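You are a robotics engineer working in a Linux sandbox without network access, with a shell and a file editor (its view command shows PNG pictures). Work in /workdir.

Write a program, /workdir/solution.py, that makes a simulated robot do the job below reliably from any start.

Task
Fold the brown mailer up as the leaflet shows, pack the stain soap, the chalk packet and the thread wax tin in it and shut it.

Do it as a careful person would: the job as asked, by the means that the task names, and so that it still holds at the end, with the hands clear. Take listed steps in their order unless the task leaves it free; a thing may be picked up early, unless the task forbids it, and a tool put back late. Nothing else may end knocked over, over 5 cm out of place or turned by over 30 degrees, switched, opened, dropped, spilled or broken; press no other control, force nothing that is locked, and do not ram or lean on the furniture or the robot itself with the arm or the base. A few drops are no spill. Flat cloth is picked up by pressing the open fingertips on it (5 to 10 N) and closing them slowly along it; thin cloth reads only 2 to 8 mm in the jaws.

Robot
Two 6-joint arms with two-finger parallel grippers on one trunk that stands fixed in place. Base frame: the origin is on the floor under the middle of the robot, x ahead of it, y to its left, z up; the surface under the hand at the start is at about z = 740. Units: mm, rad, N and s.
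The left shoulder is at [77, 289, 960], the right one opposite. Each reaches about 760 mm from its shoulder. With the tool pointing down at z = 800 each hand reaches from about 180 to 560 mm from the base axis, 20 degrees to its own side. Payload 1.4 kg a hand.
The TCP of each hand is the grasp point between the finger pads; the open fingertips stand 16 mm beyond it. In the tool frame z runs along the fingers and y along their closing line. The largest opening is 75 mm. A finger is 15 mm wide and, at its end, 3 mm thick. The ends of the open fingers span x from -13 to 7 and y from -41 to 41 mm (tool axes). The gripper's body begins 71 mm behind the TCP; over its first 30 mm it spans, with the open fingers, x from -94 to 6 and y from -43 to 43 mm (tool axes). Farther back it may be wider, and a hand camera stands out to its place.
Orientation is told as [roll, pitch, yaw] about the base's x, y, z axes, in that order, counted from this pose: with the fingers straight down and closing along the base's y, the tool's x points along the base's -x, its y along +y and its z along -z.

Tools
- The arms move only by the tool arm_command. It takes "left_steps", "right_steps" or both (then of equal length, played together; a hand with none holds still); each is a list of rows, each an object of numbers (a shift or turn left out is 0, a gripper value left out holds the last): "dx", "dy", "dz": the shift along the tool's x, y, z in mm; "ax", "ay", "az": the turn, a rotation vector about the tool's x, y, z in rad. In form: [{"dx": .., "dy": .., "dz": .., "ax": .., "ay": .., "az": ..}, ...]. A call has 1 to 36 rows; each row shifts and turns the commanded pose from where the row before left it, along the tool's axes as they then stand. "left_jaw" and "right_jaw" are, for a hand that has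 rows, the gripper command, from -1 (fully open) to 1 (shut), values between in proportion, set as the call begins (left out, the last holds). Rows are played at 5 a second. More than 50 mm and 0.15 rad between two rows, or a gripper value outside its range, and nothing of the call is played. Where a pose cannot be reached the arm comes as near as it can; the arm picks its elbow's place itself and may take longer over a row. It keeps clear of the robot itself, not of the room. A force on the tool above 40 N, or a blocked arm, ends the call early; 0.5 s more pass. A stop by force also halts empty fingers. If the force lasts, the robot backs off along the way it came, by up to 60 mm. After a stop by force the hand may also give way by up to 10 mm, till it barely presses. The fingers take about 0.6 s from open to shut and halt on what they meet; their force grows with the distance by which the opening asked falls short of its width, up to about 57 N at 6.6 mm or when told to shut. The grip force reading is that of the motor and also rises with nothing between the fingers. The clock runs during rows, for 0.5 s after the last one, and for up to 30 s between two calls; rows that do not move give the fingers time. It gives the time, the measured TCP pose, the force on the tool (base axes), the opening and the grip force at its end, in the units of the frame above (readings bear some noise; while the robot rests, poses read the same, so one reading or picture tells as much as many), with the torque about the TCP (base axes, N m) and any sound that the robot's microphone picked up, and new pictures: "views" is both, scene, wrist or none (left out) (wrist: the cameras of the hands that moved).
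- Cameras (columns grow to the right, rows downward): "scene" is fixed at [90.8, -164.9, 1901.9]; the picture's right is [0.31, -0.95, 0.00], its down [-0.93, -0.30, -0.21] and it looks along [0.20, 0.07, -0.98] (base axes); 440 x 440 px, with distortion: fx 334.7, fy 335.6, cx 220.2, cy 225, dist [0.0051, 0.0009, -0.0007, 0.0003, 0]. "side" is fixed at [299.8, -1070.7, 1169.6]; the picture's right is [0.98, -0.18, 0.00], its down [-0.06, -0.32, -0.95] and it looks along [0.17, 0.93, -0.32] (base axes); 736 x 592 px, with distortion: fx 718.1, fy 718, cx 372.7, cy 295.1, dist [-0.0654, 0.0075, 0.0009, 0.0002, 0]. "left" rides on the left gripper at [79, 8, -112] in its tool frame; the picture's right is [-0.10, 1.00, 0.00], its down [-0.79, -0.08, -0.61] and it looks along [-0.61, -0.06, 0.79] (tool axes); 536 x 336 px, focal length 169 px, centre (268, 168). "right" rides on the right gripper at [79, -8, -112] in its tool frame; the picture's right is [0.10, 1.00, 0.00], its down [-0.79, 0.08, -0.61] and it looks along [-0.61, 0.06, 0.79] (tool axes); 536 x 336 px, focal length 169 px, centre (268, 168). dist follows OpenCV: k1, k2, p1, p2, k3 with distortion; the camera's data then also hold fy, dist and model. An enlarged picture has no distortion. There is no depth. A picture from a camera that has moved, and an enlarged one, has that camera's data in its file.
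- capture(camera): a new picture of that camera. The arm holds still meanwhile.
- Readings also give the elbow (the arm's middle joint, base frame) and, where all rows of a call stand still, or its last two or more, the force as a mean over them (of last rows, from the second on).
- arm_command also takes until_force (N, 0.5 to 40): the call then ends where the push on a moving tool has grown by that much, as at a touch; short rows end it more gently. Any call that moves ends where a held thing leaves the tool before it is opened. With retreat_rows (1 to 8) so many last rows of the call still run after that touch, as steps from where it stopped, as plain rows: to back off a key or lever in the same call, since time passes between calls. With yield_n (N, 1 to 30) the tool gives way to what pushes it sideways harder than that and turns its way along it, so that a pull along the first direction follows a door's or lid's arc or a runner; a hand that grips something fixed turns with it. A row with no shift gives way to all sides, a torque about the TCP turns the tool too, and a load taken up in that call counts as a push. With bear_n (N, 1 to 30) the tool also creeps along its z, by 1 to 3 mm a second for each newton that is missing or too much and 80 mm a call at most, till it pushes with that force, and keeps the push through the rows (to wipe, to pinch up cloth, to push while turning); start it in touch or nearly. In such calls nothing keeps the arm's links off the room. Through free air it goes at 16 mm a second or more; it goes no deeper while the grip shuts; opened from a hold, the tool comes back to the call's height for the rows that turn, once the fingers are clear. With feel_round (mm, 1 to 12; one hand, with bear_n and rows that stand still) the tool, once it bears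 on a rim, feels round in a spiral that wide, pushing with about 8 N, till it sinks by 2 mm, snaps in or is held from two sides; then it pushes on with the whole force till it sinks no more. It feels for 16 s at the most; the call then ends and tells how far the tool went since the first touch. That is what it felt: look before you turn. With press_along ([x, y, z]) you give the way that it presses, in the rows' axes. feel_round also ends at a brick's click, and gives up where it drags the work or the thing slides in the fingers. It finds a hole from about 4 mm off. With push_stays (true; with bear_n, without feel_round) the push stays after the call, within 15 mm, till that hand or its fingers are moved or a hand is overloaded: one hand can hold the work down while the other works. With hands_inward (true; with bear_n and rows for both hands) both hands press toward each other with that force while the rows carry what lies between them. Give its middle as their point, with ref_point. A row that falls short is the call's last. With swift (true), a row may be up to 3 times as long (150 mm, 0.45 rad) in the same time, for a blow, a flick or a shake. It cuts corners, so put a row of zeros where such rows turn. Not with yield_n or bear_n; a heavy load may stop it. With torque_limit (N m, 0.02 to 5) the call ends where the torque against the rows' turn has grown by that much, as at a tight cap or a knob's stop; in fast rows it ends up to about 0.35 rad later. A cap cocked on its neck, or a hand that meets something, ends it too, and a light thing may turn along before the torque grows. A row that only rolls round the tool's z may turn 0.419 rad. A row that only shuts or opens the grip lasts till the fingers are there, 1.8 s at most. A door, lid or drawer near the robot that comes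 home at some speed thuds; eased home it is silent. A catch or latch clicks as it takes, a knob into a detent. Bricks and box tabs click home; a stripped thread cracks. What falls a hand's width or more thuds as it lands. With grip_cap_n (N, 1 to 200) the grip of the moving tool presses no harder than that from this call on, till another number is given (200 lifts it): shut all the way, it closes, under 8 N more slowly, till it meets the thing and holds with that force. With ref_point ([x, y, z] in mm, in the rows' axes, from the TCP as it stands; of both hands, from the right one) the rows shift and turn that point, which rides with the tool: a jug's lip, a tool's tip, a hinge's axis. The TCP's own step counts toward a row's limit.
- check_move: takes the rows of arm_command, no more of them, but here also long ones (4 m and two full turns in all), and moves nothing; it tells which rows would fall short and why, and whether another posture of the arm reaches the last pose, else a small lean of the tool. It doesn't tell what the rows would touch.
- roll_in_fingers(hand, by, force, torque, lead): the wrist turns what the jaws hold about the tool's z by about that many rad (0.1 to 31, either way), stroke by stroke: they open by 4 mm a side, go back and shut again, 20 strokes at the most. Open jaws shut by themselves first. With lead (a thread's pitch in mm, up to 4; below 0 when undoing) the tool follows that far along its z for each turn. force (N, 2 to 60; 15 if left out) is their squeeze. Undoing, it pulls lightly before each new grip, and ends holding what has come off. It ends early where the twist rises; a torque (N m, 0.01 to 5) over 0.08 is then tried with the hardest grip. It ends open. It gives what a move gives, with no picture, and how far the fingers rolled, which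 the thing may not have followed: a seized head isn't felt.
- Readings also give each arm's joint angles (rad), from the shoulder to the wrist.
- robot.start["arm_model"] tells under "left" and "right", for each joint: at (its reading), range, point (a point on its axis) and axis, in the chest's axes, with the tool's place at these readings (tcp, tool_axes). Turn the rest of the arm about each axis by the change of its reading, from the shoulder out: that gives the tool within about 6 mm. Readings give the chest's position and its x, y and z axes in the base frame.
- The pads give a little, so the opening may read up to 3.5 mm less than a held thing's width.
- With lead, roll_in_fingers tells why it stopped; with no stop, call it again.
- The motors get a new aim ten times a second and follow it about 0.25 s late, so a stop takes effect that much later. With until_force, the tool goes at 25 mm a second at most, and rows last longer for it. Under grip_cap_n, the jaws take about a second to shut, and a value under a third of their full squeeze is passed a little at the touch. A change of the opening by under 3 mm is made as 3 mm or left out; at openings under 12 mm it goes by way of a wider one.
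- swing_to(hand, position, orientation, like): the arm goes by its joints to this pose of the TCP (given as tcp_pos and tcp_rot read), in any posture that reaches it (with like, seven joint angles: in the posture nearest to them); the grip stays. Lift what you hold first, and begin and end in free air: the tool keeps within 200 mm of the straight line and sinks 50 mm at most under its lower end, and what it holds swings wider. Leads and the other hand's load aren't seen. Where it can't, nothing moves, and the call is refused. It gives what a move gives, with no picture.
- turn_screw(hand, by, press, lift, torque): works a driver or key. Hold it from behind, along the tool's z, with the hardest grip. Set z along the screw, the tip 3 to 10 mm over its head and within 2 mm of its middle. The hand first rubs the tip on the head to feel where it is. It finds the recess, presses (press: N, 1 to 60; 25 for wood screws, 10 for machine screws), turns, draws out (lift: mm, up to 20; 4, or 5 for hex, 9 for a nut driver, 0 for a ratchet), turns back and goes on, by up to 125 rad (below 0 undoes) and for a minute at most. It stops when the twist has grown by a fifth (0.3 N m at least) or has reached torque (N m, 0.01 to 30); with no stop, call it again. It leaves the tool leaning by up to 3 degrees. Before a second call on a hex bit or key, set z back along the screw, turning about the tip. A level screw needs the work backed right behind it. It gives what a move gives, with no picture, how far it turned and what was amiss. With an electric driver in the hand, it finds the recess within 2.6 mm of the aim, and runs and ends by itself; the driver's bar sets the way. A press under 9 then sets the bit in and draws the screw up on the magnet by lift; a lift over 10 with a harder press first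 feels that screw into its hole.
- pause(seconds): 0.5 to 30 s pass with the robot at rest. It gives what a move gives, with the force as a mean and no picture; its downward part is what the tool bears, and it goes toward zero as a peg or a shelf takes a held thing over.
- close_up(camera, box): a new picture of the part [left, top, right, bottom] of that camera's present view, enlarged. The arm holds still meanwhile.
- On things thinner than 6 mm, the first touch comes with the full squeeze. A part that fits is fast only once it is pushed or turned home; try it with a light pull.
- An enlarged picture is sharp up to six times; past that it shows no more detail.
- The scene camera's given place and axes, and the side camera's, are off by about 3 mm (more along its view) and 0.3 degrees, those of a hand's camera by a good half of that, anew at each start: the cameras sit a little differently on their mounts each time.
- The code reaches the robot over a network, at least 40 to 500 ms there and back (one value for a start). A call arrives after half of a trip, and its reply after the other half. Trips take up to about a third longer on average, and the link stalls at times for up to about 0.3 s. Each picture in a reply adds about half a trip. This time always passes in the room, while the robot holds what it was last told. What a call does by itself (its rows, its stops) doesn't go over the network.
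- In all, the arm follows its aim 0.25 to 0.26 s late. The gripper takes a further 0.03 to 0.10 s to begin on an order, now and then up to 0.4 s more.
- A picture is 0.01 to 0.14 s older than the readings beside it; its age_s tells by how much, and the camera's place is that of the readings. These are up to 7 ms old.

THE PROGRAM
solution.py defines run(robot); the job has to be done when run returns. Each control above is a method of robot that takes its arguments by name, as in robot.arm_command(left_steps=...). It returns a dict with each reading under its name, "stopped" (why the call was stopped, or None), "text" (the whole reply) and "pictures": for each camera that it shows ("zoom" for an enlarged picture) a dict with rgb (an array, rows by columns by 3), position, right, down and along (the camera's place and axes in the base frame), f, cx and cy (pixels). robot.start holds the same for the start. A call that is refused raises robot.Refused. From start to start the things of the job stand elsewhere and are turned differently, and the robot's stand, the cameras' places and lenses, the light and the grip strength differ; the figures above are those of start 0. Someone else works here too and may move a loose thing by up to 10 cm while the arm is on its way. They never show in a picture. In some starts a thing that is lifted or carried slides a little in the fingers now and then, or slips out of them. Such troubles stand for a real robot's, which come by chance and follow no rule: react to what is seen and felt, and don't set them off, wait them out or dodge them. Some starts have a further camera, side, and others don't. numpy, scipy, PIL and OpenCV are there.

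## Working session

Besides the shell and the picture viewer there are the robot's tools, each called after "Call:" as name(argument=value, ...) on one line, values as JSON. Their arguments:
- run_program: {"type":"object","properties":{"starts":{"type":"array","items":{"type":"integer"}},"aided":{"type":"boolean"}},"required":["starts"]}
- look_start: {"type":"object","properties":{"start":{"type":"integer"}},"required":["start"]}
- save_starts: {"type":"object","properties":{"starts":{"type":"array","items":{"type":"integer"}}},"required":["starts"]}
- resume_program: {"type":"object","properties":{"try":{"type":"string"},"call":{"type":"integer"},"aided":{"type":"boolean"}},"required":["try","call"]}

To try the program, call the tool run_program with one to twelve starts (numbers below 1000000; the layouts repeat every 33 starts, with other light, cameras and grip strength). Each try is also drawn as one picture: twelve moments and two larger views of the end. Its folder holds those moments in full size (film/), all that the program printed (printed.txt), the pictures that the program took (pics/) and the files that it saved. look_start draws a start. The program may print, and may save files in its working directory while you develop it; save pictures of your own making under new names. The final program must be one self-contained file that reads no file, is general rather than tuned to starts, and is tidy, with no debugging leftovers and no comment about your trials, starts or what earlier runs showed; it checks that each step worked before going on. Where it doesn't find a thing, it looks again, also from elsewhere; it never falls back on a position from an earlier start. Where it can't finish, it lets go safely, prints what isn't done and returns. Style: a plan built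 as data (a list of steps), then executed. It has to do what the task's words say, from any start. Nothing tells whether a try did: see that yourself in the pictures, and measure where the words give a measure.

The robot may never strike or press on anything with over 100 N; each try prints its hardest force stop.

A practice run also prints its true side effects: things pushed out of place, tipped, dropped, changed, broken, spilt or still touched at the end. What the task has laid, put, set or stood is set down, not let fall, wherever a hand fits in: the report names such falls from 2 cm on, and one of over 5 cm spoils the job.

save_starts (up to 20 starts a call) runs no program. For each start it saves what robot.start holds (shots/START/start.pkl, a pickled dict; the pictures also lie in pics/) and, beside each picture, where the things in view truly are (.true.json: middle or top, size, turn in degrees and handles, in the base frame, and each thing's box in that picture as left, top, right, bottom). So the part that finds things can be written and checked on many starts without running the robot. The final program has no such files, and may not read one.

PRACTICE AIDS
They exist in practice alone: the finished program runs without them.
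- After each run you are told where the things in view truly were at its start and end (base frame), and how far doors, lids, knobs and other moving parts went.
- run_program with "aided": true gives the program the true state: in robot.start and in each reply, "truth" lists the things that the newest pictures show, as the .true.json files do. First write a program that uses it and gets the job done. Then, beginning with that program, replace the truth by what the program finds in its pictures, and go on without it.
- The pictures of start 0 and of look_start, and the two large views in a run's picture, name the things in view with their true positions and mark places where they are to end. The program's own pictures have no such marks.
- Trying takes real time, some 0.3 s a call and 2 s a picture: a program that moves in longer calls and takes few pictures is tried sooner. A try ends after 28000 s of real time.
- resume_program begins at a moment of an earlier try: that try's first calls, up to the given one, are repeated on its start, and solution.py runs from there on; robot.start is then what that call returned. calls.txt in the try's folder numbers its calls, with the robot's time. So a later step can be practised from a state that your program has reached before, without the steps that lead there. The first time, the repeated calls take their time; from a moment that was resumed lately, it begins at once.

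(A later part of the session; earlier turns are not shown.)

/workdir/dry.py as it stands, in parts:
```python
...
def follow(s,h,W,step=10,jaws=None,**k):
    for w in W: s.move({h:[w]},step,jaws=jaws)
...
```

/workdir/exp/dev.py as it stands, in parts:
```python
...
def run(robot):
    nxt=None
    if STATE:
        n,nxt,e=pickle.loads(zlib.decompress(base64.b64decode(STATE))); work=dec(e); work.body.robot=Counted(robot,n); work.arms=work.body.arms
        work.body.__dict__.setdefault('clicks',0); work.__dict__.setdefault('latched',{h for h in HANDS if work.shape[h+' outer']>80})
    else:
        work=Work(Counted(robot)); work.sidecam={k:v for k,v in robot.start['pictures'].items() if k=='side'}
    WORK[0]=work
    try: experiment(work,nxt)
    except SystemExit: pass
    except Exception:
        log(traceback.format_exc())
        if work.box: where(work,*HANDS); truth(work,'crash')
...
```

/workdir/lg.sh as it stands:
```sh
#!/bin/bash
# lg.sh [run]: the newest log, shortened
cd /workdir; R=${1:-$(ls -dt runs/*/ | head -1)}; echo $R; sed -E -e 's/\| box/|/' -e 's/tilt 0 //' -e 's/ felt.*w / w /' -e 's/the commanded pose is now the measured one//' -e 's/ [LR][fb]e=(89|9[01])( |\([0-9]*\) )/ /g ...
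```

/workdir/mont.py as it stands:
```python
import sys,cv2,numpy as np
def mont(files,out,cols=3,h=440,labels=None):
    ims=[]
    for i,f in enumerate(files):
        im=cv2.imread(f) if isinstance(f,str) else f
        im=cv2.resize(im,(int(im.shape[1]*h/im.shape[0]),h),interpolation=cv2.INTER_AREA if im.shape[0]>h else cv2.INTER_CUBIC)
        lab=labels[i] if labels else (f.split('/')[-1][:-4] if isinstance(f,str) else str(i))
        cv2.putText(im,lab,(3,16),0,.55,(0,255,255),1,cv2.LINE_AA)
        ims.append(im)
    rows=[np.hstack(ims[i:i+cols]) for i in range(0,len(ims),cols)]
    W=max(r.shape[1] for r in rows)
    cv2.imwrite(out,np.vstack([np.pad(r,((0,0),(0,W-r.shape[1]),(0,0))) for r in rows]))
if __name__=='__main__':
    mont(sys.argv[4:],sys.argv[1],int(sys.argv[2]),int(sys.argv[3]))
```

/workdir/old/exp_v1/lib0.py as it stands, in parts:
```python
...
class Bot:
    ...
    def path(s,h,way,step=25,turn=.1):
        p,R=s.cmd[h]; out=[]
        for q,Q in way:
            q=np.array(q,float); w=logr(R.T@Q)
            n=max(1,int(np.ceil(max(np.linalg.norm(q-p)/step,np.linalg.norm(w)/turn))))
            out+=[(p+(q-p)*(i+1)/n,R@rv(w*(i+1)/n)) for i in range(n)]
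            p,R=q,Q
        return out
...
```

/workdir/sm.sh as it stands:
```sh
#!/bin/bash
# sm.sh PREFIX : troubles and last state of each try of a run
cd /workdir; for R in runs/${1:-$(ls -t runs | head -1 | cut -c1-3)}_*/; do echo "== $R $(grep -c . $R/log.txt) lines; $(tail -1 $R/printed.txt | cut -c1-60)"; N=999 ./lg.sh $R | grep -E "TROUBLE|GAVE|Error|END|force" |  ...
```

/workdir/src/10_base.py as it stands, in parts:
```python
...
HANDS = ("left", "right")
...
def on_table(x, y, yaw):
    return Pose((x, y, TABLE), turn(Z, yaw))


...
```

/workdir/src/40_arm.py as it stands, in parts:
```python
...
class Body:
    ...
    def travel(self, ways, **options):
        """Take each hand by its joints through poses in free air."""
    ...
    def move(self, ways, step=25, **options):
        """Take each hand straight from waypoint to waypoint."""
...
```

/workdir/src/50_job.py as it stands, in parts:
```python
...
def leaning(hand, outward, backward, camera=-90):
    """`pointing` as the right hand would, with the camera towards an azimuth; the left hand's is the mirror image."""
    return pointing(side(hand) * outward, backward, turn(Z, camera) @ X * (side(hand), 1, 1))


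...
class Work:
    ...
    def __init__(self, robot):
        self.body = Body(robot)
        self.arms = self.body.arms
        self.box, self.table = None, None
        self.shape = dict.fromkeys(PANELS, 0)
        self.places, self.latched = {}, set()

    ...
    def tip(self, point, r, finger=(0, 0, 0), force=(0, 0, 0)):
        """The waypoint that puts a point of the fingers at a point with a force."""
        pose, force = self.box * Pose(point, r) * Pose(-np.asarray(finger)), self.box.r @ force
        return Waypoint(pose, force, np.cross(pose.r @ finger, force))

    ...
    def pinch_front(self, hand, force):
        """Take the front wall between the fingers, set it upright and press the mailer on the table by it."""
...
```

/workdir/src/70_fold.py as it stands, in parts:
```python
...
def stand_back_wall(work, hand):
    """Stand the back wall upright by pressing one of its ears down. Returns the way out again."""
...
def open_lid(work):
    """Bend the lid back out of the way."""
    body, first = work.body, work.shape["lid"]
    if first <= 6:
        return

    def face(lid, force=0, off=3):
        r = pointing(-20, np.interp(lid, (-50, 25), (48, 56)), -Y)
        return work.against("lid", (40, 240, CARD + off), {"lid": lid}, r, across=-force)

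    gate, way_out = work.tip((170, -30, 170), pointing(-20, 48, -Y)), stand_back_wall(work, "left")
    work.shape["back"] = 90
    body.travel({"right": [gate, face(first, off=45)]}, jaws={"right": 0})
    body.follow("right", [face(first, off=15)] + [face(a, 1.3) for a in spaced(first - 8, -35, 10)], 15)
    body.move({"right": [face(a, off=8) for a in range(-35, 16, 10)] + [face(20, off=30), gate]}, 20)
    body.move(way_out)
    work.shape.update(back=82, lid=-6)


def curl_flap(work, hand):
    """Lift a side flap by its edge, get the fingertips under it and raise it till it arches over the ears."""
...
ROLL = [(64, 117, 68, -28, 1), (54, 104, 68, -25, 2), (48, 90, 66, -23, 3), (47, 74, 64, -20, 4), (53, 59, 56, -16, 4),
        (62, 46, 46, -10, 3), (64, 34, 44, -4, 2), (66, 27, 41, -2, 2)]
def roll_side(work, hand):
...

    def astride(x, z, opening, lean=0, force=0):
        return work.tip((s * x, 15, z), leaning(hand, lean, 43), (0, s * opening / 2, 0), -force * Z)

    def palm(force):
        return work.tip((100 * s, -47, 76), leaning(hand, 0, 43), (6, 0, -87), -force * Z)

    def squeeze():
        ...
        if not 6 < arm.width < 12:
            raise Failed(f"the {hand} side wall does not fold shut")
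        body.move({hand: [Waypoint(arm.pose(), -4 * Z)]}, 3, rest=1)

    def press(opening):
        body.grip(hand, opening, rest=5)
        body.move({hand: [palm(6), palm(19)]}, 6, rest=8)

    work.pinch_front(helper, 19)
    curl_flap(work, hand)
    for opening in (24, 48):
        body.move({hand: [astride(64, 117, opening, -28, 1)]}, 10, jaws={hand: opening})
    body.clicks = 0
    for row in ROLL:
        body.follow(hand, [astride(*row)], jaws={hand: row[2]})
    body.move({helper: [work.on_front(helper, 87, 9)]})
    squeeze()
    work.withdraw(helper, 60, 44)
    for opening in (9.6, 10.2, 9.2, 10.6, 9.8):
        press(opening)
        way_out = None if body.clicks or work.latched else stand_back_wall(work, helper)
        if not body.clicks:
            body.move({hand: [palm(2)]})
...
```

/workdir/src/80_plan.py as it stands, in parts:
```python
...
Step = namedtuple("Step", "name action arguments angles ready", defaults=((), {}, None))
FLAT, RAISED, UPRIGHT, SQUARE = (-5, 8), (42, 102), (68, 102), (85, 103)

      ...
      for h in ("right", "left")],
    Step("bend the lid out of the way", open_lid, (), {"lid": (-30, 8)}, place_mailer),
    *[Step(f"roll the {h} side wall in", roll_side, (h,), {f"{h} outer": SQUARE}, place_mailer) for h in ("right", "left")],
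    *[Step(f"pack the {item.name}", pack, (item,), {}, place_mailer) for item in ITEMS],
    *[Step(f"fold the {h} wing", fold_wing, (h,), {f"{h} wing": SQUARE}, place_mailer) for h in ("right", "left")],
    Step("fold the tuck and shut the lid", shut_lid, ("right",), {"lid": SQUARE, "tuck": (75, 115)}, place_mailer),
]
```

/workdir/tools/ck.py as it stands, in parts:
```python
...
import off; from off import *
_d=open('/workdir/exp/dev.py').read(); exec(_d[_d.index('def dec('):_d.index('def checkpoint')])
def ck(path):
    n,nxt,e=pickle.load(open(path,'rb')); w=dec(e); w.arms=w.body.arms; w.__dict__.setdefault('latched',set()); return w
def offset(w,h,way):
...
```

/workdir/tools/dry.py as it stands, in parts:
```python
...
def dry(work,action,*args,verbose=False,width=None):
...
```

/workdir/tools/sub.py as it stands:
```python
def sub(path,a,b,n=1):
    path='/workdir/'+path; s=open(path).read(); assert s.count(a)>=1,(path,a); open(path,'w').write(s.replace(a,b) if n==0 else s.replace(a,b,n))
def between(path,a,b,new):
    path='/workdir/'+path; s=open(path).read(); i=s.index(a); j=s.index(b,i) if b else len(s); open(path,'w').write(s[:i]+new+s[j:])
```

```bash
cd /workdir; ./sm.sh
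```

```text
== runs/099_start0/ 82 lines; Trouble at 'roll the right side wall in': the right side wal
[87] TROUBLE in clear_table : the left hand has come to the end of its reach @ ['clear_table:1335', 'set_aside:1324', 'carry:1265', 'move:829', 'drive:799', 'play:1961', 
   note 102 ['stopped in row 10 (right hand): the force on the tool passed its limit at 40 N (the readings are from after the stop); ']
[102] TROUBLE in slide_blank : an arm was stopped in row 10 (right hand): the force on the tool passed its limit at 40 N (the readings are from after the stop) @ ['slide_
   note 118 ['stopped in row 6 (right hand): the force on the tool passed its limit at 40 N (the readings are from after the stop); ']
[118] TROUBLE in slide_blank : an arm was stopped in row 6 (right hand): the force on the tool passed its limit at 40 N (the readings are from after the stop) @ ['slide_b
[328] TROUBLE in fold_ears_l : the left front ear stands at 60 degrees @ []
[396] TROUBLE in roll_side_r : the right side wall does not fold shut @ ['roll_side:1610', 'squeeze:1595']
[464] TROUBLE in roll_side_r : the right side wall does not fold shut @ ['roll_side:1610', 'squeeze:1595']
[516] TROUBLE in roll_side_r : the right side wall does not fold shut @ ['roll_side:1610', 'squeeze:1595']
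[562] TROUBLE in roll_side_r : the right side wall does not fold shut @ ['roll_side:1610', 'squeeze:1595']
[614] TROUBLE in roll_side_r : the right side wall does not fold shut @ ['roll_side:1610', 'squeeze:1595']
GAVE UP at roll_side_r
[616] trouble: front=86 back=74 Lfe=80(84) Rfe=68 Lbe=80 Rbe=76 Router=17(42) Rtop=14(0) Rinner=64(0) | 390 -12 -89 err -2.7 4.8 -0.8
== runs/099_start13/ 57 lines; Trouble at 'roll the right side wall in': the right side wal
[43] TROUBLE in clear_table : the chalk packet is not between the fingers @ ['clear_table:1335', 'set_aside:1319', 'pick:1253', 'check_held:1260']
[317] TROUBLE in roll_side_r : the right side wall does not fold shut @ ['roll_side:1610', 'squeeze:1595']
[365] TROUBLE in roll_side_r : the right side wall does not fold shut @ ['roll_side:1610', 'squeeze:1595']
[426] TROUBLE in roll_side_r : the right side wall does not fold shut @ ['roll_side:1610', 'squeeze:1595']
[480] TROUBLE in roll_side_r : the right side wall does not fold shut @ ['roll_side:1610', 'squeeze:1595']
[546] TROUBLE in roll_side_r : the right side wall does not fold shut @ ['roll_side:1610', 'squeeze:1595']
GAVE UP at roll_side_r
[548] trouble: front=86 back=74 Lfe=65 Rfe=68 Lbe=83 Rbe=75(-5) Router=17(42) Rtop=24(0) Rinner=62(0) | 399 -2 -89 err 0.9 2.6 -0.3
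== runs/099_start17/ 60 lines; Trouble at 'roll the right side wall in': the right side wal
[45] TROUBLE in clear_table : the chalk packet is not between the fingers @ ['clear_table:1335', 'set_aside:1318', 'drag:1277', 'set_aside:1319', 'pick:1253', 'check_held
[336] TROUBLE in roll_side_r : the right side wall does not fold shut @ ['roll_side:1610', 'squeeze:1595']
[388] TROUBLE in roll_side_r : the right side wall does not fold shut @ ['roll_side:1610', 'squeeze:1595']
[440] TROUBLE in roll_side_r : the right side wall does not fold shut @ ['roll_side:1610', 'squeeze:1595']
[492] TROUBLE in roll_side_r : the right side wall does not fold shut @ ['roll_side:1610', 'squeeze:1595']
[538] TROUBLE in roll_side_r : the right side wall does not fold shut @ ['roll_side:1610', 'squeeze:1595']
GAVE UP at roll_side_r
[540] trouble: front=86 back=77(81) Lfe=77 Rfe=71 Lbe=80 Rbe=75(-0) Router=20(43) Rtop=28(0) Rinner=67(0) | 423 -1 -85 err -7.8 1.8 0.2
== runs/099_start2/ 52 lines; Trouble at 'roll the right side wall in': the right side wal
[325] TROUBLE in roll_side_r : the right side wall does not fold shut @ ['roll_side:1610', 'squeeze:1595']
[379] TROUBLE in roll_side_r : the right side wall does not fold shut @ ['roll_side:1610', 'squeeze:1595']
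[440] TROUBLE in roll_side_r : the right side wall does not fold shut @ ['roll_side:1610', 'squeeze:1595']
[486] TROUBLE in roll_side_r : the right side wall does not fold shut @ ['roll_side:1610', 'squeeze:1595']
[538] TROUBLE in roll_side_r : the right side wall does not fold shut @ ['roll_side:1610', 'squeeze:1595']
GAVE UP at roll_side_r
[540] trouble: front=86 back=75 Lfe=68 Rfe=69 Lbe=78 Rbe=72(68) Router=16(52) Rtop=26(0) Rinner=63(0) | 399 -6 -89 err -4.9 4.0 -0.4
== runs/099_start5/ 62 lines; Trouble at 'roll the right side wall in': the right side wal
[63] TROUBLE in clear_table : the thread wax tin is not between the fingers @ ['clear_table:1335', 'set_aside:1323', 'carry:1266', 'check_held:1260']
[353] TROUBLE in roll_side_r : the right side wall does not fold shut @ ['roll_side:1610', 'squeeze:1595']
[400] TROUBLE in roll_side_r : the right side wall does not fold shut @ ['roll_side:1610', 'squeeze:1595']
END calls 670
[670] shut_lid_r: front=88 back=92 Rfe=64(38) Rtop=20(0) Rinner=54(0) lid=91 Lwing=91 Rwing=90(96) | 386 12 -85 err -6.3 -0.7 -0.2
== runs/099_start9/ 60 lines; Trouble at 'roll the right side wall in': the right side wal
[235] TROUBLE in fold_ears_r : the right front ear stands at 67 degrees @ []
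[290] TROUBLE in fold_ears_l : the left front ear stands at 62 degrees @ []
[357] TROUBLE in roll_side_r : the right side wall does not fold shut @ ['roll_side:1610', 'squeeze:1595']
[403] TROUBLE in roll_side_r : the right side wall does not fold shut @ ['roll_side:1610', 'squeeze:1595']
[449] TROUBLE in roll_side_r : the right side wall does not fold shut @ ['roll_side:1610', 'squeeze:1595']
[495] TROUBLE in roll_side_r : the right side wall does not fold shut @ ['roll_side:1610', 'squeeze:1595']
[541] TROUBLE in roll_side_r : the right side wall does not fold shut @ ['roll_side:1610', 'squeeze:1595']
GAVE UP at roll_side_r
[543] trouble: front=87 back=70 Lfe=81 Rfe=78(70) Lbe=83 Rbe=72 Router=6(19) Rtop=26(0) | 407 5 -83 err -5.7 -0.7 -0.6
```

```bash
cd /workdir; for s in 2 13 17 9; do NOITEM=1 N=400 ./lg.sh runs/099_start$s | grep -v "true\|None" | sed -n '/crease_back/,/roll_side_r:/p' | cut -c1-170; done
```

```text
[130] crease_back: floor=56 front=1 back=56 Lbe=0 | 434 -8 -27 tilt 56 err -3.8 3.5 -0.3
[145] crease_front: front=58 back=51 Lfe=0 Lbe=0 | 420 -32 -27 err -3.6 4.0 0.2
[157] fold_front: front=84 back=51 Lfe=-1 Rfe=-1 Lbe=0 | 420 -33 -27 err -3.5 4.1 0.3
[170] fold_back: front=81 back=86 Lfe=-1 Rfe=-1 Lbe=-10 lid=6 | 421 -33 -26 err -3.9 4.1 -0.5
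[184] fold_ears_r: front=78 Lfe=-1 Rfe=-1 | 396 -6 -90 err -3.6 4.3 0.2
[234] fold_ears_r: front=78 back=70 Lfe=-1 Rfe=77 Rbe=79 | 395 -8 -90 err -3.9 4.2 -0.3
[284] fold_ears_l: front=78 back=74 Lfe=78 Rfe=77 Lbe=78 Rbe=79 | 394 -6 -90 err -3.9 4.2 0.2
[287] open_lid: front=78 back=74 Lfe=78 Rfe=77 Lbe=78 Rbe=79 | 394 -6 -90 err -3.9 4.1 0.2
[325] TROUBLE in roll_side_r : <run_path>.Failed: the right side wall does not fold shut @ ['roll_side:1610', 'squeeze:1595']
     l tip [-58.5 -60.1  42.5] miss [-0.5  3.6 -1.5] read [ 0.2  0.5 -9. ] w 2.4
     r tip [83.7 24.4 45.5] miss [-14.8   9.4  22.5] read [ -2.   12.1 -21.6] w 28.4
[327] trouble: front=86 back=75 Lfe=77 Lbe=78 Rtop=33(0) Rinner=115(0) | 402 -2 -86 err -11.9 0.1 -3.8
[337] roll_side_r: front=86 back=76 Lfe=77 Rfe=82(78) Lbe=78 Router=51 Rtop=28(0) Rinner=67(0) | 398 -2 -88 err -4.3 4.0 -0.6
[124] crease_back: floor=56 front=1(-2) back=56 Lbe=1 | 431 -4 -28 tilt 56 err 5.0 3.3 0.1
[139] crease_front: floor=0 front=58 back=51 Lfe=0 Rfe=0 Lbe=1 | 415 -30 -28 err 5.0 3.0 0.3
[151] fold_front: floor=0 front=82 back=51 Rfe=-1 Lbe=1 | 415 -31 -28 err 5.1 3.2 0.4
[164] fold_back: floor=0 front=79 back=87 Lfe=-1 Lbe=-9 lid=7 | 415 -31 -28 err 5.2 3.8 0.5
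[178] fold_ears_r: floor=0 front=78(68) Lfe=-1 Rfe=-1 | 392 -4 -90 err 5.5 3.0 0.6
[227] fold_ears_r: floor=0 front=72 back=70 Lfe=-1 Rfe=81 Rbe=76 | 392 -6 -90 err 4.9 3.2 0.2
[277] fold_ears_l: floor=0 front=76 back=70 Lfe=77 Rfe=81 Lbe=83 Rbe=76 | 387 -3 -89 err 5.5 2.7 0.7
[280] open_lid: front=76 back=70 Lfe=77 Rfe=81 Lbe=83 Rbe=76 | 387 -3 -89 err 5.5 2.8 0.7
[317] TROUBLE in roll_side_r : <run_path>.Failed: the right side wall does not fold shut @ ['roll_side:1610', 'squeeze:1595']
     l tip [-60.8 -56.4  41.3] miss [-2.8  7.3 -2.6] read [ 0.4 -0.8 -6. ] w 2.2
     r tip [76.4 31.6 46.7] miss [-22.1  16.6  23.7] read [ -1.7  10.8 -21.1] w 37.1
[319] trouble: front=85 back=72 Lfe=77 Lbe=83 Rtop=22(0) Rinner=112(0) | 401 4 -84 err -8.5 -4.2 -4.3
[329] roll_side_r: front=82 back=74 Lfe=77 Rfe=81 Lbe=83 Router=51 Rtop=26(0) Rinner=66(0) | 394 0 -88 err 5.2 2.7 0.6
[137] crease_back: floor=57 front=1(-2) back=56 Lbe=1 | 443 -3 -27 tilt 57 err -4.0 3.1 0.6
[152] crease_front: floor=0 front=58 back=51 Lfe=0(4) Rfe=0(7) | 429 -26 -27 err -4.8 2.9 0.7
[164] fold_front: floor=0 front=84 back=51 Lfe=-1 Rfe=-1 Lbe=1 | 429 -26 -26 err -4.6 2.9 -0.4
[177] fold_back: floor=0 front=83 back=86 Lfe=-1 Rfe=-1 Lbe=-10 lid=3 | 429 -26 -26 err -4.0 3.1 -0.0
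[191] fold_ears_r: floor=0 front=82(67) Rfe=-1 | 420 -4 -90 err -4.4 3.0 0.6
[242] fold_ears_r: front=74(66) back=72 Rfe=78(84) Rbe=78 | 417 -6 -91 err -4.6 2.5 0.6
[293] fold_ears_l: front=76 back=72 Lfe=78 Rfe=78 Lbe=80 | 413 -3 -89 err -4.2 2.4 -0.1
[296] open_lid: front=76 back=72 Lfe=78 Rfe=78 Lbe=80 | 413 -3 -89 err -4.2 2.3 -0.1
[336] TROUBLE in roll_side_r : <run_path>.Failed: the right side wall does not fold shut @ ['roll_side:1610', 'squeeze:1595']
     l tip [-58.2 -61.7  42.6] miss [-0.2  2.1 -1.3] read [  1.   -1.2 -10.9] w 2.3
     r tip [86.2 28.4 43.6] miss [-12.3  13.4  20.6] read [ -0.6   8.6 -21.1] w 27.3
[338] trouble: front=85 back=76(72) Lfe=78 Lbe=80 Rtop=35(0) Rinner=115(0) | 418 -1 -88 err -9.2 0.3 -1.1
[348] roll_side_r: front=84 back=78 Lfe=78 Rfe=82 Lbe=80 Router=50 Rtop=29(0) Rinner=67(0) | 414 -1 -90 err -3.5 3.1 0.6
[131] crease_back: floor=56 front=1(-2) back=56 Lbe=1 | 446 -2 -27 tilt 56 err -8.8 0.6 -0.5
[146] crease_front: floor=0 front=58 back=51 Lfe=0 Rfe=0 Lbe=1 | 430 -29 -27 err -8.2 0.7 -0.0
[158] fold_front: front=83 back=51 Rfe=-1 Lbe=1 | 430 -29 -27 err -8.1 0.3 0.0
[171] fold_back: front=80 back=86 Lfe=-1 Rfe=-1 Lbe=-8 lid=7 | 430 -29 -27 err -7.8 1.2 -0.0
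[185] fold_ears_r: front=78 Lfe=-1 Rfe=-1 | 402 -2 -90 err -8.3 0.6 0.2
[235] fold_ears_r: front=74 back=68 Lfe=-1 Rfe=66 Rbe=77 | 402 -3 -90 err -8.3 -0.1 0.2
[235] TROUBLE in fold_ears_r : <run_path>.Failed: the right front ear stands at 67 degrees @ []
     l tip [-254.8 -113.8  299.5] miss [-1.3 -1.1 -0.5] read [0.7 0.3 3.1] w 75.0
     r tip [ 249.8 -112.   304.9] miss [3.4 2.7 4.9] read [-1.1 -1.6 -2.1] w 74.3
[237] trouble: front=74 back=68 Lfe=-1 Rfe=66 Rbe=77 | 402 -3 -90 err -8.3 -0.1 0.2
[240] fold_ears_r: front=74 back=68 Lfe=-1 Rfe=66 Rbe=77 | 402 -3 -90 err -8.4 -0.1 0.2
[290] fold_ears_l: front=74(70) back=68 Lfe=59 Rfe=66 Lbe=84 Rbe=77 | 397 0 -88 err -8.5 -0.1 -0.1
[290] TROUBLE in fold_ears_l : <run_path>.Failed: the left front ear stands at 62 degrees @ []
     l tip [-256.8  -99.1  301.4] miss [-3.2  0.8  1.4] read [ 1.  -1.  -2.5] w 75.0
     r tip [ 250.5 -116.5  302.6] miss [4.4 0.4 2.6] read [-0.7  0.7  2.2] w 75.0
[292] trouble: front=74(70) back=68 Lfe=59 Rfe=66 Lbe=84 Rbe=77 | 397 0 -88 err -8.5 -0.1 -0.1
[295] fold_ears_l: front=74 back=68 Lfe=59 Rfe=66 Lbe=84 Rbe=77 | 397 0 -88 err -8.6 -0.1 -0.0
[318] fold_ears_l: front=74(70) back=68 Lfe=81 Rfe=66 Lbe=83 Rbe=77 | 397 1 -88 err -8.1 0.3 -0.0
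[321] open_lid: front=74(70) back=68 Lfe=81 Rfe=66 Lbe=83 Rbe=77 | 397 1 -88 err -8.3 0.3 -0.0
[357] TROUBLE in roll_side_r : <run_path>.Failed: the right side wall does not fold shut @ ['roll_side:1610', 'squeeze:1595']
     l tip [-53.4 -61.3  44.9] miss [4.5 2.4 1. ] read [-0.  -0.9 -9.2] w 2.5
     r tip [88.1 29.7 37.3] miss [-10.4  14.7  14.3] read [ 2.2 -1.8 -5.6] w 0.0
[359] trouble: front=85 back=69 Lfe=81 Lbe=83 Rbe=75 Router=5(0) Rtop=30(0) | 402 3 -88 err -13.3 -1.7 -0.0
[367] roll_side_r: front=84 back=70 Lfe=81 Rfe=78 Lbe=83 Router=5(20) Rtop=30(0) | 402 3 -88 err -5.9 0.5 1.0
```

```bash
cd /workdir; NOITEM=1 N=400 ./lg.sh runs/091_start3 | grep -v "true\|None" | sed -n '/fold_back/,/roll_side_l:/p' | cut -c1-170; ls runs/099_start2/*trouble* | head -3; python3 mont.py v/a.png 2 500 $(ls runs/099_start2/*trouble* | head -2) $(ls runs/099_start13/*trouble* | sed -n 3,4p)
```

```text
[202] fold_back: front=69 back=90 Lfe=-1 Rfe=-1 Lbe=-2 lid=32 tuck=1 | 392 -12 -29 err -3.2 -3.1 0.2
   note 203 ['the left forearm leant on something, up to 5 N: ']
[216] place_mailer: front=68 Lfe=-1 Rfe=-1 lid=32 tuck=1 | 389 5 -89 err -3.9 -3.5 0.0
[266] fold_ears_r: front=76 back=76 Lfe=-1 Rfe=80 Rbe=77 tuck=1 | 388 4 -89 err -3.1 -3.4 -0.2
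[316] fold_ears_l: front=74 back=76 Lfe=78 Rfe=80 Lbe=79 tuck=1 | 387 5 -89 err -3.3 -3.3 0.3
[335] open_lid: front=76 back=82 Lfe=78 Rfe=79 Lbe=79 tuck=-1 | 393 2 -86 err -3.2 -2.9 0.1
   note 380 ['heard: click, click']
[392] roll_side_r: front=88 back=92 Lfe=78 Lbe=79 tuck=-1 | 397 -1 -83 err -3.8 -2.9 0.6
   note 434 ['heard: click, click', 'stopped in row 5 (left hand): the held thing left the tool; ']
[443] roll_side_l: front=90 tuck=-1 | 396 4 -85 err -2.8 -3.0 0.2
runs/099_start2/s017_trouble.jpg
runs/099_start2/s018_trouble.jpg
runs/099_start2/s020_trouble.jpg
```

View /workdir/v/a.png

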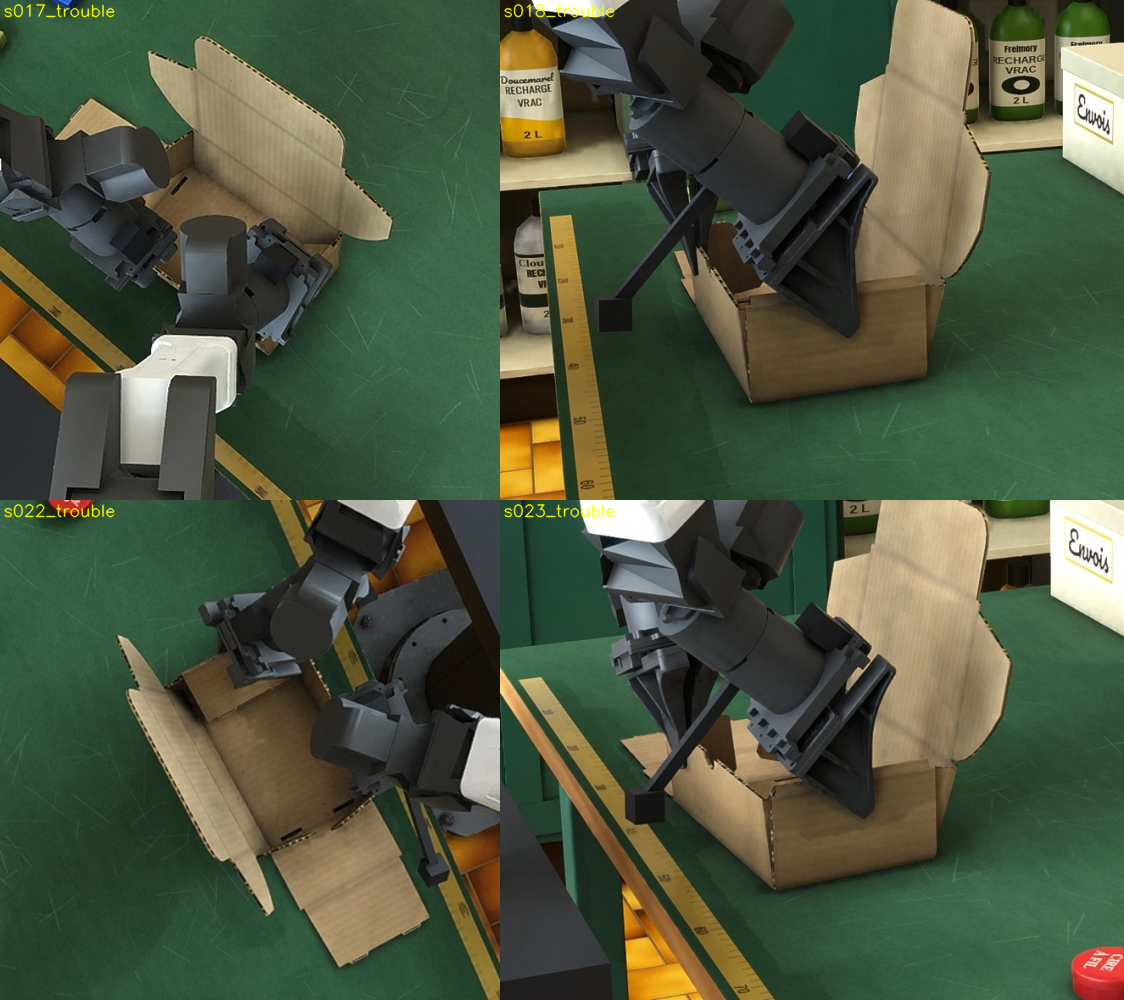

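```bash
cd /workdir; python3 - <<'E'
import sys; sys.path.insert(0,'tools')
from sub import *
F='src/70_fold.py'
sub(F,'''    if first <= 6:
        return
''','')
sub(F,'''    def astride(x, z, opening, lean=0, force=0):
        return work.tip((s * x, 15, z), leaning(hand, lean, 43), (0, s * opening / 2, 0), -force * Z)
''','''    def astride(x, z, opening, lean=0, force=0):
        return work.tip((s * x, 15, z), leaning(hand, lean, 43), (0, s * opening / 2, 0), -force * Z)

    def outside(x, z, force=0):
        return work.tip((s * x, 10, z), leaning(hand, -52, 36), (0, -s * 37, 0), -s * force * X)
''')
sub(F,'''    work.pinch_front(helper, 19)
    curl_flap(work, hand)
    for opening in (24, 48):
        body.move({hand: [astride(64, 117, opening, -28, 1)]}, 10, jaws={hand: opening})
    body.clicks = 0
    for row in ROLL:
''','''    curled = hand in work.curled
    if curled:
        body.move(stand_back_wall(work, helper))
    work.pinch_front(helper, 19)
    if curled:
        body.travel({hand: [outside(250, 110), outside(215, 40)]}, jaws={hand: 75})
        body.follow(hand, [outside(*row) for row in ((190, 36), (168, 42), (148, 48, 1), (128, 54, 2), (109, 57, 3))])
    else:
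        curl_flap(work, hand)
        for opening in (24, 48):
            body.move({hand: [astride(64, 117, opening, -28, 1)]}, 10, jaws={hand: opening})
    work.curled.add(hand)
    work.shape.update({f"{hand} outer": 50, f"{hand} top": 30, f"{hand} inner": 65})
    body.clicks = 0
    for row in ROLL[2 * curled:]:
''')
sub('src/50_job.py','self.places, self.latched = {}, set()','self.places, self.curled, self.latched = {}, set(), set()')
sub('src/80_plan.py','''open_lid, (), {"lid": (-30, 8)}, place_mailer),''','''open_lid, (), {"back": (77, 102), "lid": (-30, 6)}, place_mailer),''')
sub('src/80_plan.py','''(h,), {f"{h} outer": SQUARE}, place_mailer) for h in ("right", "left")],''','''(h,), {f"{h} outer": SQUARE, f"{h} top": BENT, f"{h} inner": BENT}, place_mailer)
      for h in ("right", "left")],''')
sub('src/80_plan.py','''FLAT, RAISED, UPRIGHT, SQUARE = (-5, 8), (42, 102), (68, 102), (85, 103)''','''FLAT, RAISED, UPRIGHT, BENT, SQUARE = (-5, 8), (42, 102), (68, 102), (70, 115), (85, 103)''')
sub('src/80_plan.py','"tuck": (75, 115)','"tuck": BENT')
sub('exp/dev.py',"work.body.__dict__.setdefault('clicks',0);","work.body.__dict__.setdefault('clicks',0); work.__dict__.setdefault('curled',set());")
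sub('tools/ck.py',"w.__dict__.setdefault('latched',set());","w.__dict__.setdefault('latched',set()); w.__dict__.setdefault('curled',set());")
E
cat > /tmp/d5.py <<'E'
import sys; sys.path.insert(0,'/workdir/tools')
from dry import *
for h in HANDS:
  for b in ((395,0,-90),(365,0,-90),(435,0,-90),(395,20,-84),(395,-20,-96)):
    w=ck('/workdir/runs/099_start2/ck_roll_side_r.pkl'); w.box=on_table(*b); w.curled={h}; w.pinch=lambda *a,**k:0
    print(h,b,dry(w,roll_side,h,width=9,verbose=b==(395,0,-90) and h=='right'))
E
python3 /tmp/d5.py; for s in 13 17 5 0; do N=400 ./lg.sh runs/099_start$s | sed -n '1,/slide_blank/p' | cut -c1-150; done
```

```text
left (395, 0, -90) 21(j3 r:160)
left (365, 0, -90) 21(j3 r:160)
left (435, 0, -90) 21(j3 r:160)
left (395, 20, -84) 21(j3 r:160)
left (395, -20, -96) 21(j3 r:160)
   ('stand_back_wall', 160, 'l') slack 22 (j5) load 0.017 push 0.0
   ('stand_back_wall', 161, 'l') slack 21 (j5) load 0.017 push 0.0
   ('stand_back_wall', 162, 'l') slack 20 (j5) load 0.159 push 10.1
   ('roll_side', 244, 'l') slack 20 (j5) load 0.123 push 7.6
   ('pinch_front', 192, 'l') slack 32 (j2) load 0.016 push 0.0
   ('pinch_front', 193, 'l') slack 53 (j2) load 0.018 push 0.0
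   ('pinch_front', 195, 'l') slack 52 (j2) load 0.128 push 19.0
   ('roll_side', 247, 'r') slack 23 (j3) load 0.018 push 0.0
   ('roll_side', 248, 'r') slack 39 (j4) load 0.053 push 3.0
   ('roll_side', 257, 'r') slack 39 (j2) load 0.080 push 4.0
   ('roll_side', 258, 'l') slack 52 (j2) load 0.114 push 16.5
   ('squeeze', 232, 'r') slack 46 (j2) load 0.019 push 0.0
   ('squeeze', 233, 'r') slack 45 (j2) load 0.019 push 0.0
   ('squeeze', 236, 'r') slack 45 (j2) load 0.058 push 4.0
   ('withdraw', 202, 'l') slack 53 (j2) load 0.052 push 6.0
   ('withdraw', 204, 'l') slack 53 (j2) load 0.018 push 0.0
   ('press', 240, 'r') slack 45 (j2) load 0.121 push 19.0
   ('roll_side', 271, 'r') slack 45 (j2) load 0.132 push 21.0
   ('roll_side', 272, 'r') slack 45 (j2) load 0.118 push 18.3
   ('withdraw', 202, 'r') slack 45 (j2) load 0.019 push 0.0
   ('withdraw', 204, 'r') slack 39 (j2) load 0.019 push 0.0
right (395, 0, -90) 20(j5 l:162)
right (365, 0, -90) 18(j5 l:162)
right (435, 0, -90) 22(j5 l:162)
right (395, 20, -84) 16(j5 l:162)
right (395, -20, -96) 23(j3 l:160)
runs/099_start13
    [3] zoom stain soap: 493 437 65 true 492 430 749 y-114 t0
    [3] zoom chalk packet: 412 342 73 true 411 336 748 y73 t0
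    [3] zoom thread wax tin: 509 -335 90 true 502 -341 748 y-134 t0
[19] calibrate_l_7:  | 575 57 74 err 4.4 4.2 0.1
[35] calibrate_r_7:  | 575 57 74 err 4.4 4.2 0.1
    [37] left chalk packet: 415 338 74 true 411 336 748 y73 t0
[43] TROUBLE in clear_table : <run_path>.Failed: the chalk packet is not between the fingers @ ['clear_table:1335', 'set_aside:1319', 'pick:1253', 'ch
     l tip [220.2 235.6   2.9] miss [-0.8  2.  -4.1] read [-0.5  0.1 -1.9] w 0.0
     r tip [-379.5  205.1  300.1] miss [1.9 2.5 0.1] read [-0.5  1.1 -2. ] w 74.9
[45] trouble:  | 575 57 74 err 4.4 4.2 0.1
[48] clear_table:  | 575 57 74 err 4.4 4.2 0.1
    [49] scene chalk packet: 419 417 73 true 417 411 748 y73 t0
[50] clear_table:  | 575 57 74 err 4.4 4.2 0.1
[56] slide_blank:  | 477 -29 9 err 4.9 3.9 0.2
runs/099_start17
    [3] zoom stain soap: 634 542 90 true 641 537 749 y-88 t0
    [3] zoom chalk packet: 549 523 43 true 556 517 748 y42 t0
    [3] zoom thread wax tin: 682 -250 180 true 687 -256 748 y53 t0
[19] calibrate_l_7:  | 551 210 65 err -5.3 2.9 0.6
[35] calibrate_r_7:  | 551 210 65 err -5.3 2.9 0.6
    [37] left stain soap: 639 542 92 true 641 537 749 y-88 t0
    [39] left chalk packet: 553 524 43 true 556 517 748 y42 t0
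[45] TROUBLE in clear_table : <run_path>.Failed: the chalk packet is not between the fingers @ ['clear_table:1335', 'set_aside:1318', 'drag:1277', 'se
     l tip [293.1 125.4  14.7] miss [6.3 3.6 7.7] read [ 3.6 -2.1 -6. ] w 0.0
     r tip [-530.2   52.1  299.4] miss [ 1.1  1.8 -0.6] read [-2.1  0.3 -1.1] w 74.9
[47] trouble:  | 551 210 65 err -5.3 2.9 0.6
[50] clear_table:  | 551 210 65 err -5.3 2.9 0.6
    [51] scene chalk packet: 559 574 45 true 565 567 748 y45 t0
    [53] left chalk packet: 562 570 45 true 565 567 748 y45 t0
    [67] left chalk packet: 423 528 31 true 425 524 748 y32 t0
    [75] scene stain soap: 522 491 92 true 532 486 749 y-88 t0
[76] clear_table:  | 551 210 65 err -5.3 2.9 0.6
[83] slide_blank:  | 531 83 30 err -4.8 3.0 0.2
runs/099_start5
    [3] zoom stain soap: 247 313 161 true 247 310 749 y161 t0
    [3] zoom chalk packet: 411 393 41 true 417 389 748 y-141 t0
    [3] zoom thread wax tin: 323 -316 45 true 329 -319 748 y-90 t0
[19] calibrate_l_7:  | 363 83 -95 err -6.4 1.0 -0.5
[35] calibrate_r_7:  | 363 83 -95 err -6.4 1.0 -0.5
    [37] left stain soap: 241 311 160 true 247 310 749 y161 t0
    [51] left stain soap: 351 487 34 true 354 486 749 y-146 t0
    [54] right thread wax tin: 320 -317 90 true 329 -319 748 y-90 t0
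[63] TROUBLE in clear_table : <run_path>.Failed: the thread wax tin is not between the fingers @ ['clear_table:1335', 'set_aside:1323', 'carry:1266', 
     l tip [-158.3  -93.3  302.1] miss [-0.3 -1.2  2.1] read [ 0.3 -0.6 -1.9] w 74.6
     r tip [474.7  71.   38.2] miss [0.2 2.  3.2] read [ 1.6  4.2 -0.1] w 0.0
[65] trouble:  | 363 83 -95 err -6.4 1.0 -0.5
[68] clear_table:  | 363 83 -95 err -6.4 0.9 -0.5
    [69] scene thread wax tin: None true 333 -322 748 y-89 t0
    [70] left thread wax tin: 323 -320 180 true 333 -322 748 y-89 t0
    [72] right thread wax tin: 323 -320 90 true 333 -322 748 y-89 t0
    [86] right thread wax tin: 377 -394 180 true 384 -396 748 y-101 t0
    [89] left chalk packet: 413 390 40 true 417 389 748 y-141 t0
    [103] left chalk packet: 472 441 19 true 470 439 748 y-161 t0
[105] clear_table:  | 363 83 -95 err -6.4 1.0 -0.5
[111] slide_blank:  | 396 54 -49 err -6.2 0.8 0.0
runs/099_start0
    [3] zoom stain soap: None true 239 310 749 y39 t0
    [3] zoom chalk packet: 569 94 0 true 567 89 748 y-180 t0
    [3] zoom thread wax tin: 411 -340 90 true 414 -346 748 y39 t0
[19] calibrate_l_7:  | 279 -58 -91 err -0.7 4.1 -0.6
[35] calibrate_r_7:  | 279 -58 -91 err -0.8 4.1 -0.6
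    [36] scene stain soap: None true 239 310 749 y39 t0
    [37] left stain soap: None true 239 310 749 y39 t0
    [38] right stain soap: None true 239 310 749 y39 t0
    [40] scene stain soap: None true 239 310 749 y39 t0
    [41] left stain soap: 239 312 38 true 239 310 749 y39 t0
    [44] left stain soap: 237 313 39 true 239 310 749 y39 t0
    [58] left stain soap: 397 411 18 true 395 407 749 y18 t0
    [61] right thread wax tin: 410 -342 90 true 414 -346 748 y39 t0
    [75] right thread wax tin: 390 -392 90 true 395 -398 748 y30 t0
    [78] left chalk packet: 569 92 180 true 567 89 748 y-180 t0
   note 87 ["left hand out of reach, approached as far as the arm can: row 2 (row 2: the arm would meet the robot's body; short by 6.0 mm and 0.0 rad)
[87] TROUBLE in clear_table : <run_path>.Failed: the left hand has come to the end of its reach @ ['clear_table:1335', 'set_aside:1324', 'carry:1265',
     l tip [-521.5   -2.2   31.1] miss [0.6 0.8 0.4] read [-0.2 -0.5 -1.8] w 49.4
     r tip [194.3   8.9 304.3] miss [-1.7  1.5  4.3] read [-1.2 -0.4  1. ] w 74.9
[89] trouble:  | 279 -58 -91 err -0.8 4.1 -0.6
[94] clear_table:  | 279 -58 -91 err -0.8 4.1 -0.6
    [96] left chalk packet: None true 289 464 748 y-144 t0
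    [98] scene chalk packet: 277 474 92 true 289 464 748 y-144 t0
[99] clear_table:  | 279 -58 -91 err -0.8 4.1 -0.6
   note 102 ['stopped in row 10 (right hand): the force on the tool passed its limit at 40 N (the readings are from after the stop); ']
[102] TROUBLE in slide_blank : <run_path>.Failed: an arm was stopped in row 10 (right hand): the force on the tool passed its limit at 40 N (the readi
```

```bash
cd /workdir; N=400 ./lg.sh runs/099_start0 | sed -n '/^\[99\]/,/crease_back/p' | cut -c1-250; sed -n '100,103p;117,119p' runs/099_start0/calls.txt | cut -c1-300
```

```text
[99] clear_table:  | 279 -58 -91 err -0.8 4.1 -0.6
   note 102 ['stopped in row 10 (right hand): the force on the tool passed its limit at 40 N (the readings are from after the stop); ']
[102] TROUBLE in slide_blank : <run_path>.Failed: an arm was stopped in row 10 (right hand): the force on the tool passed its limit at 40 N (the readings are from after the stop) @ ['slide_b
     l tip [-181.9  194.7    9.3] miss [0. 0. 0.] read [ 2.5  4.8 -1. ] w 0.0
     r tip [32.7 93.7  5.4] miss [0. 0. 0.] read [ 3.2 -4.2 -0.7] w 0.0
[104] trouble:  | 315 -31 -82 err -36.8 -22.9 -9.6
[109] slide_blank:  | 314 -31 -82 err -0.5 4.4 -0.5
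[115] slide_blank:  | 364 15 -60 err -0.7 4.5 0.3
   note 118 ['stopped in row 6 (right hand): the force on the tool passed its limit at 40 N (the readings are from after the stop); ']
[118] TROUBLE in slide_blank : <run_path>.Failed: an arm was stopped in row 6 (right hand): the force on the tool passed its limit at 40 N (the readings are from after the stop) @ ['slide_bl
     l tip [-142.5  202.4    6.9] miss [0. 0. 0.] read [ 3.2  3.9 -1.9] w 0.0
     r tip [44.4 -1.8  5.9] miss [0. 0. 0.] read [ 0.9 -3.8  0.2] w 0.0
[120] trouble:  | 374 27 -54 err -10.7 -7.5 -5.7
[124] slide_blank:  | 374 27 -54 err -0.7 4.2 -0.3
[130] slide_blank:  | 396 39 -40 err -0.6 4.5 0.0
[136] slide_blank:  | 410 42 -33 err -1.1 4.0 0.1
[145] calibrate_l_5:  | 410 42 -33 err -1.0 3.9 0.1
[156] calibrate_r_5:  | 410 42 -33 err -1.0 3.9 0.1
[173] crease_back: floor=56 back=55 Lbe=1 | 425 63 -32 tilt 56 err -1.0 3.8 -0.5
100 168.1 s arm_command
101 170.5 s arm_command
102 173.1 s arm_command
103 173.1 s close_up
117 200.3 s arm_command
118 202.0 s arm_command
119 202.0 s close_up
```

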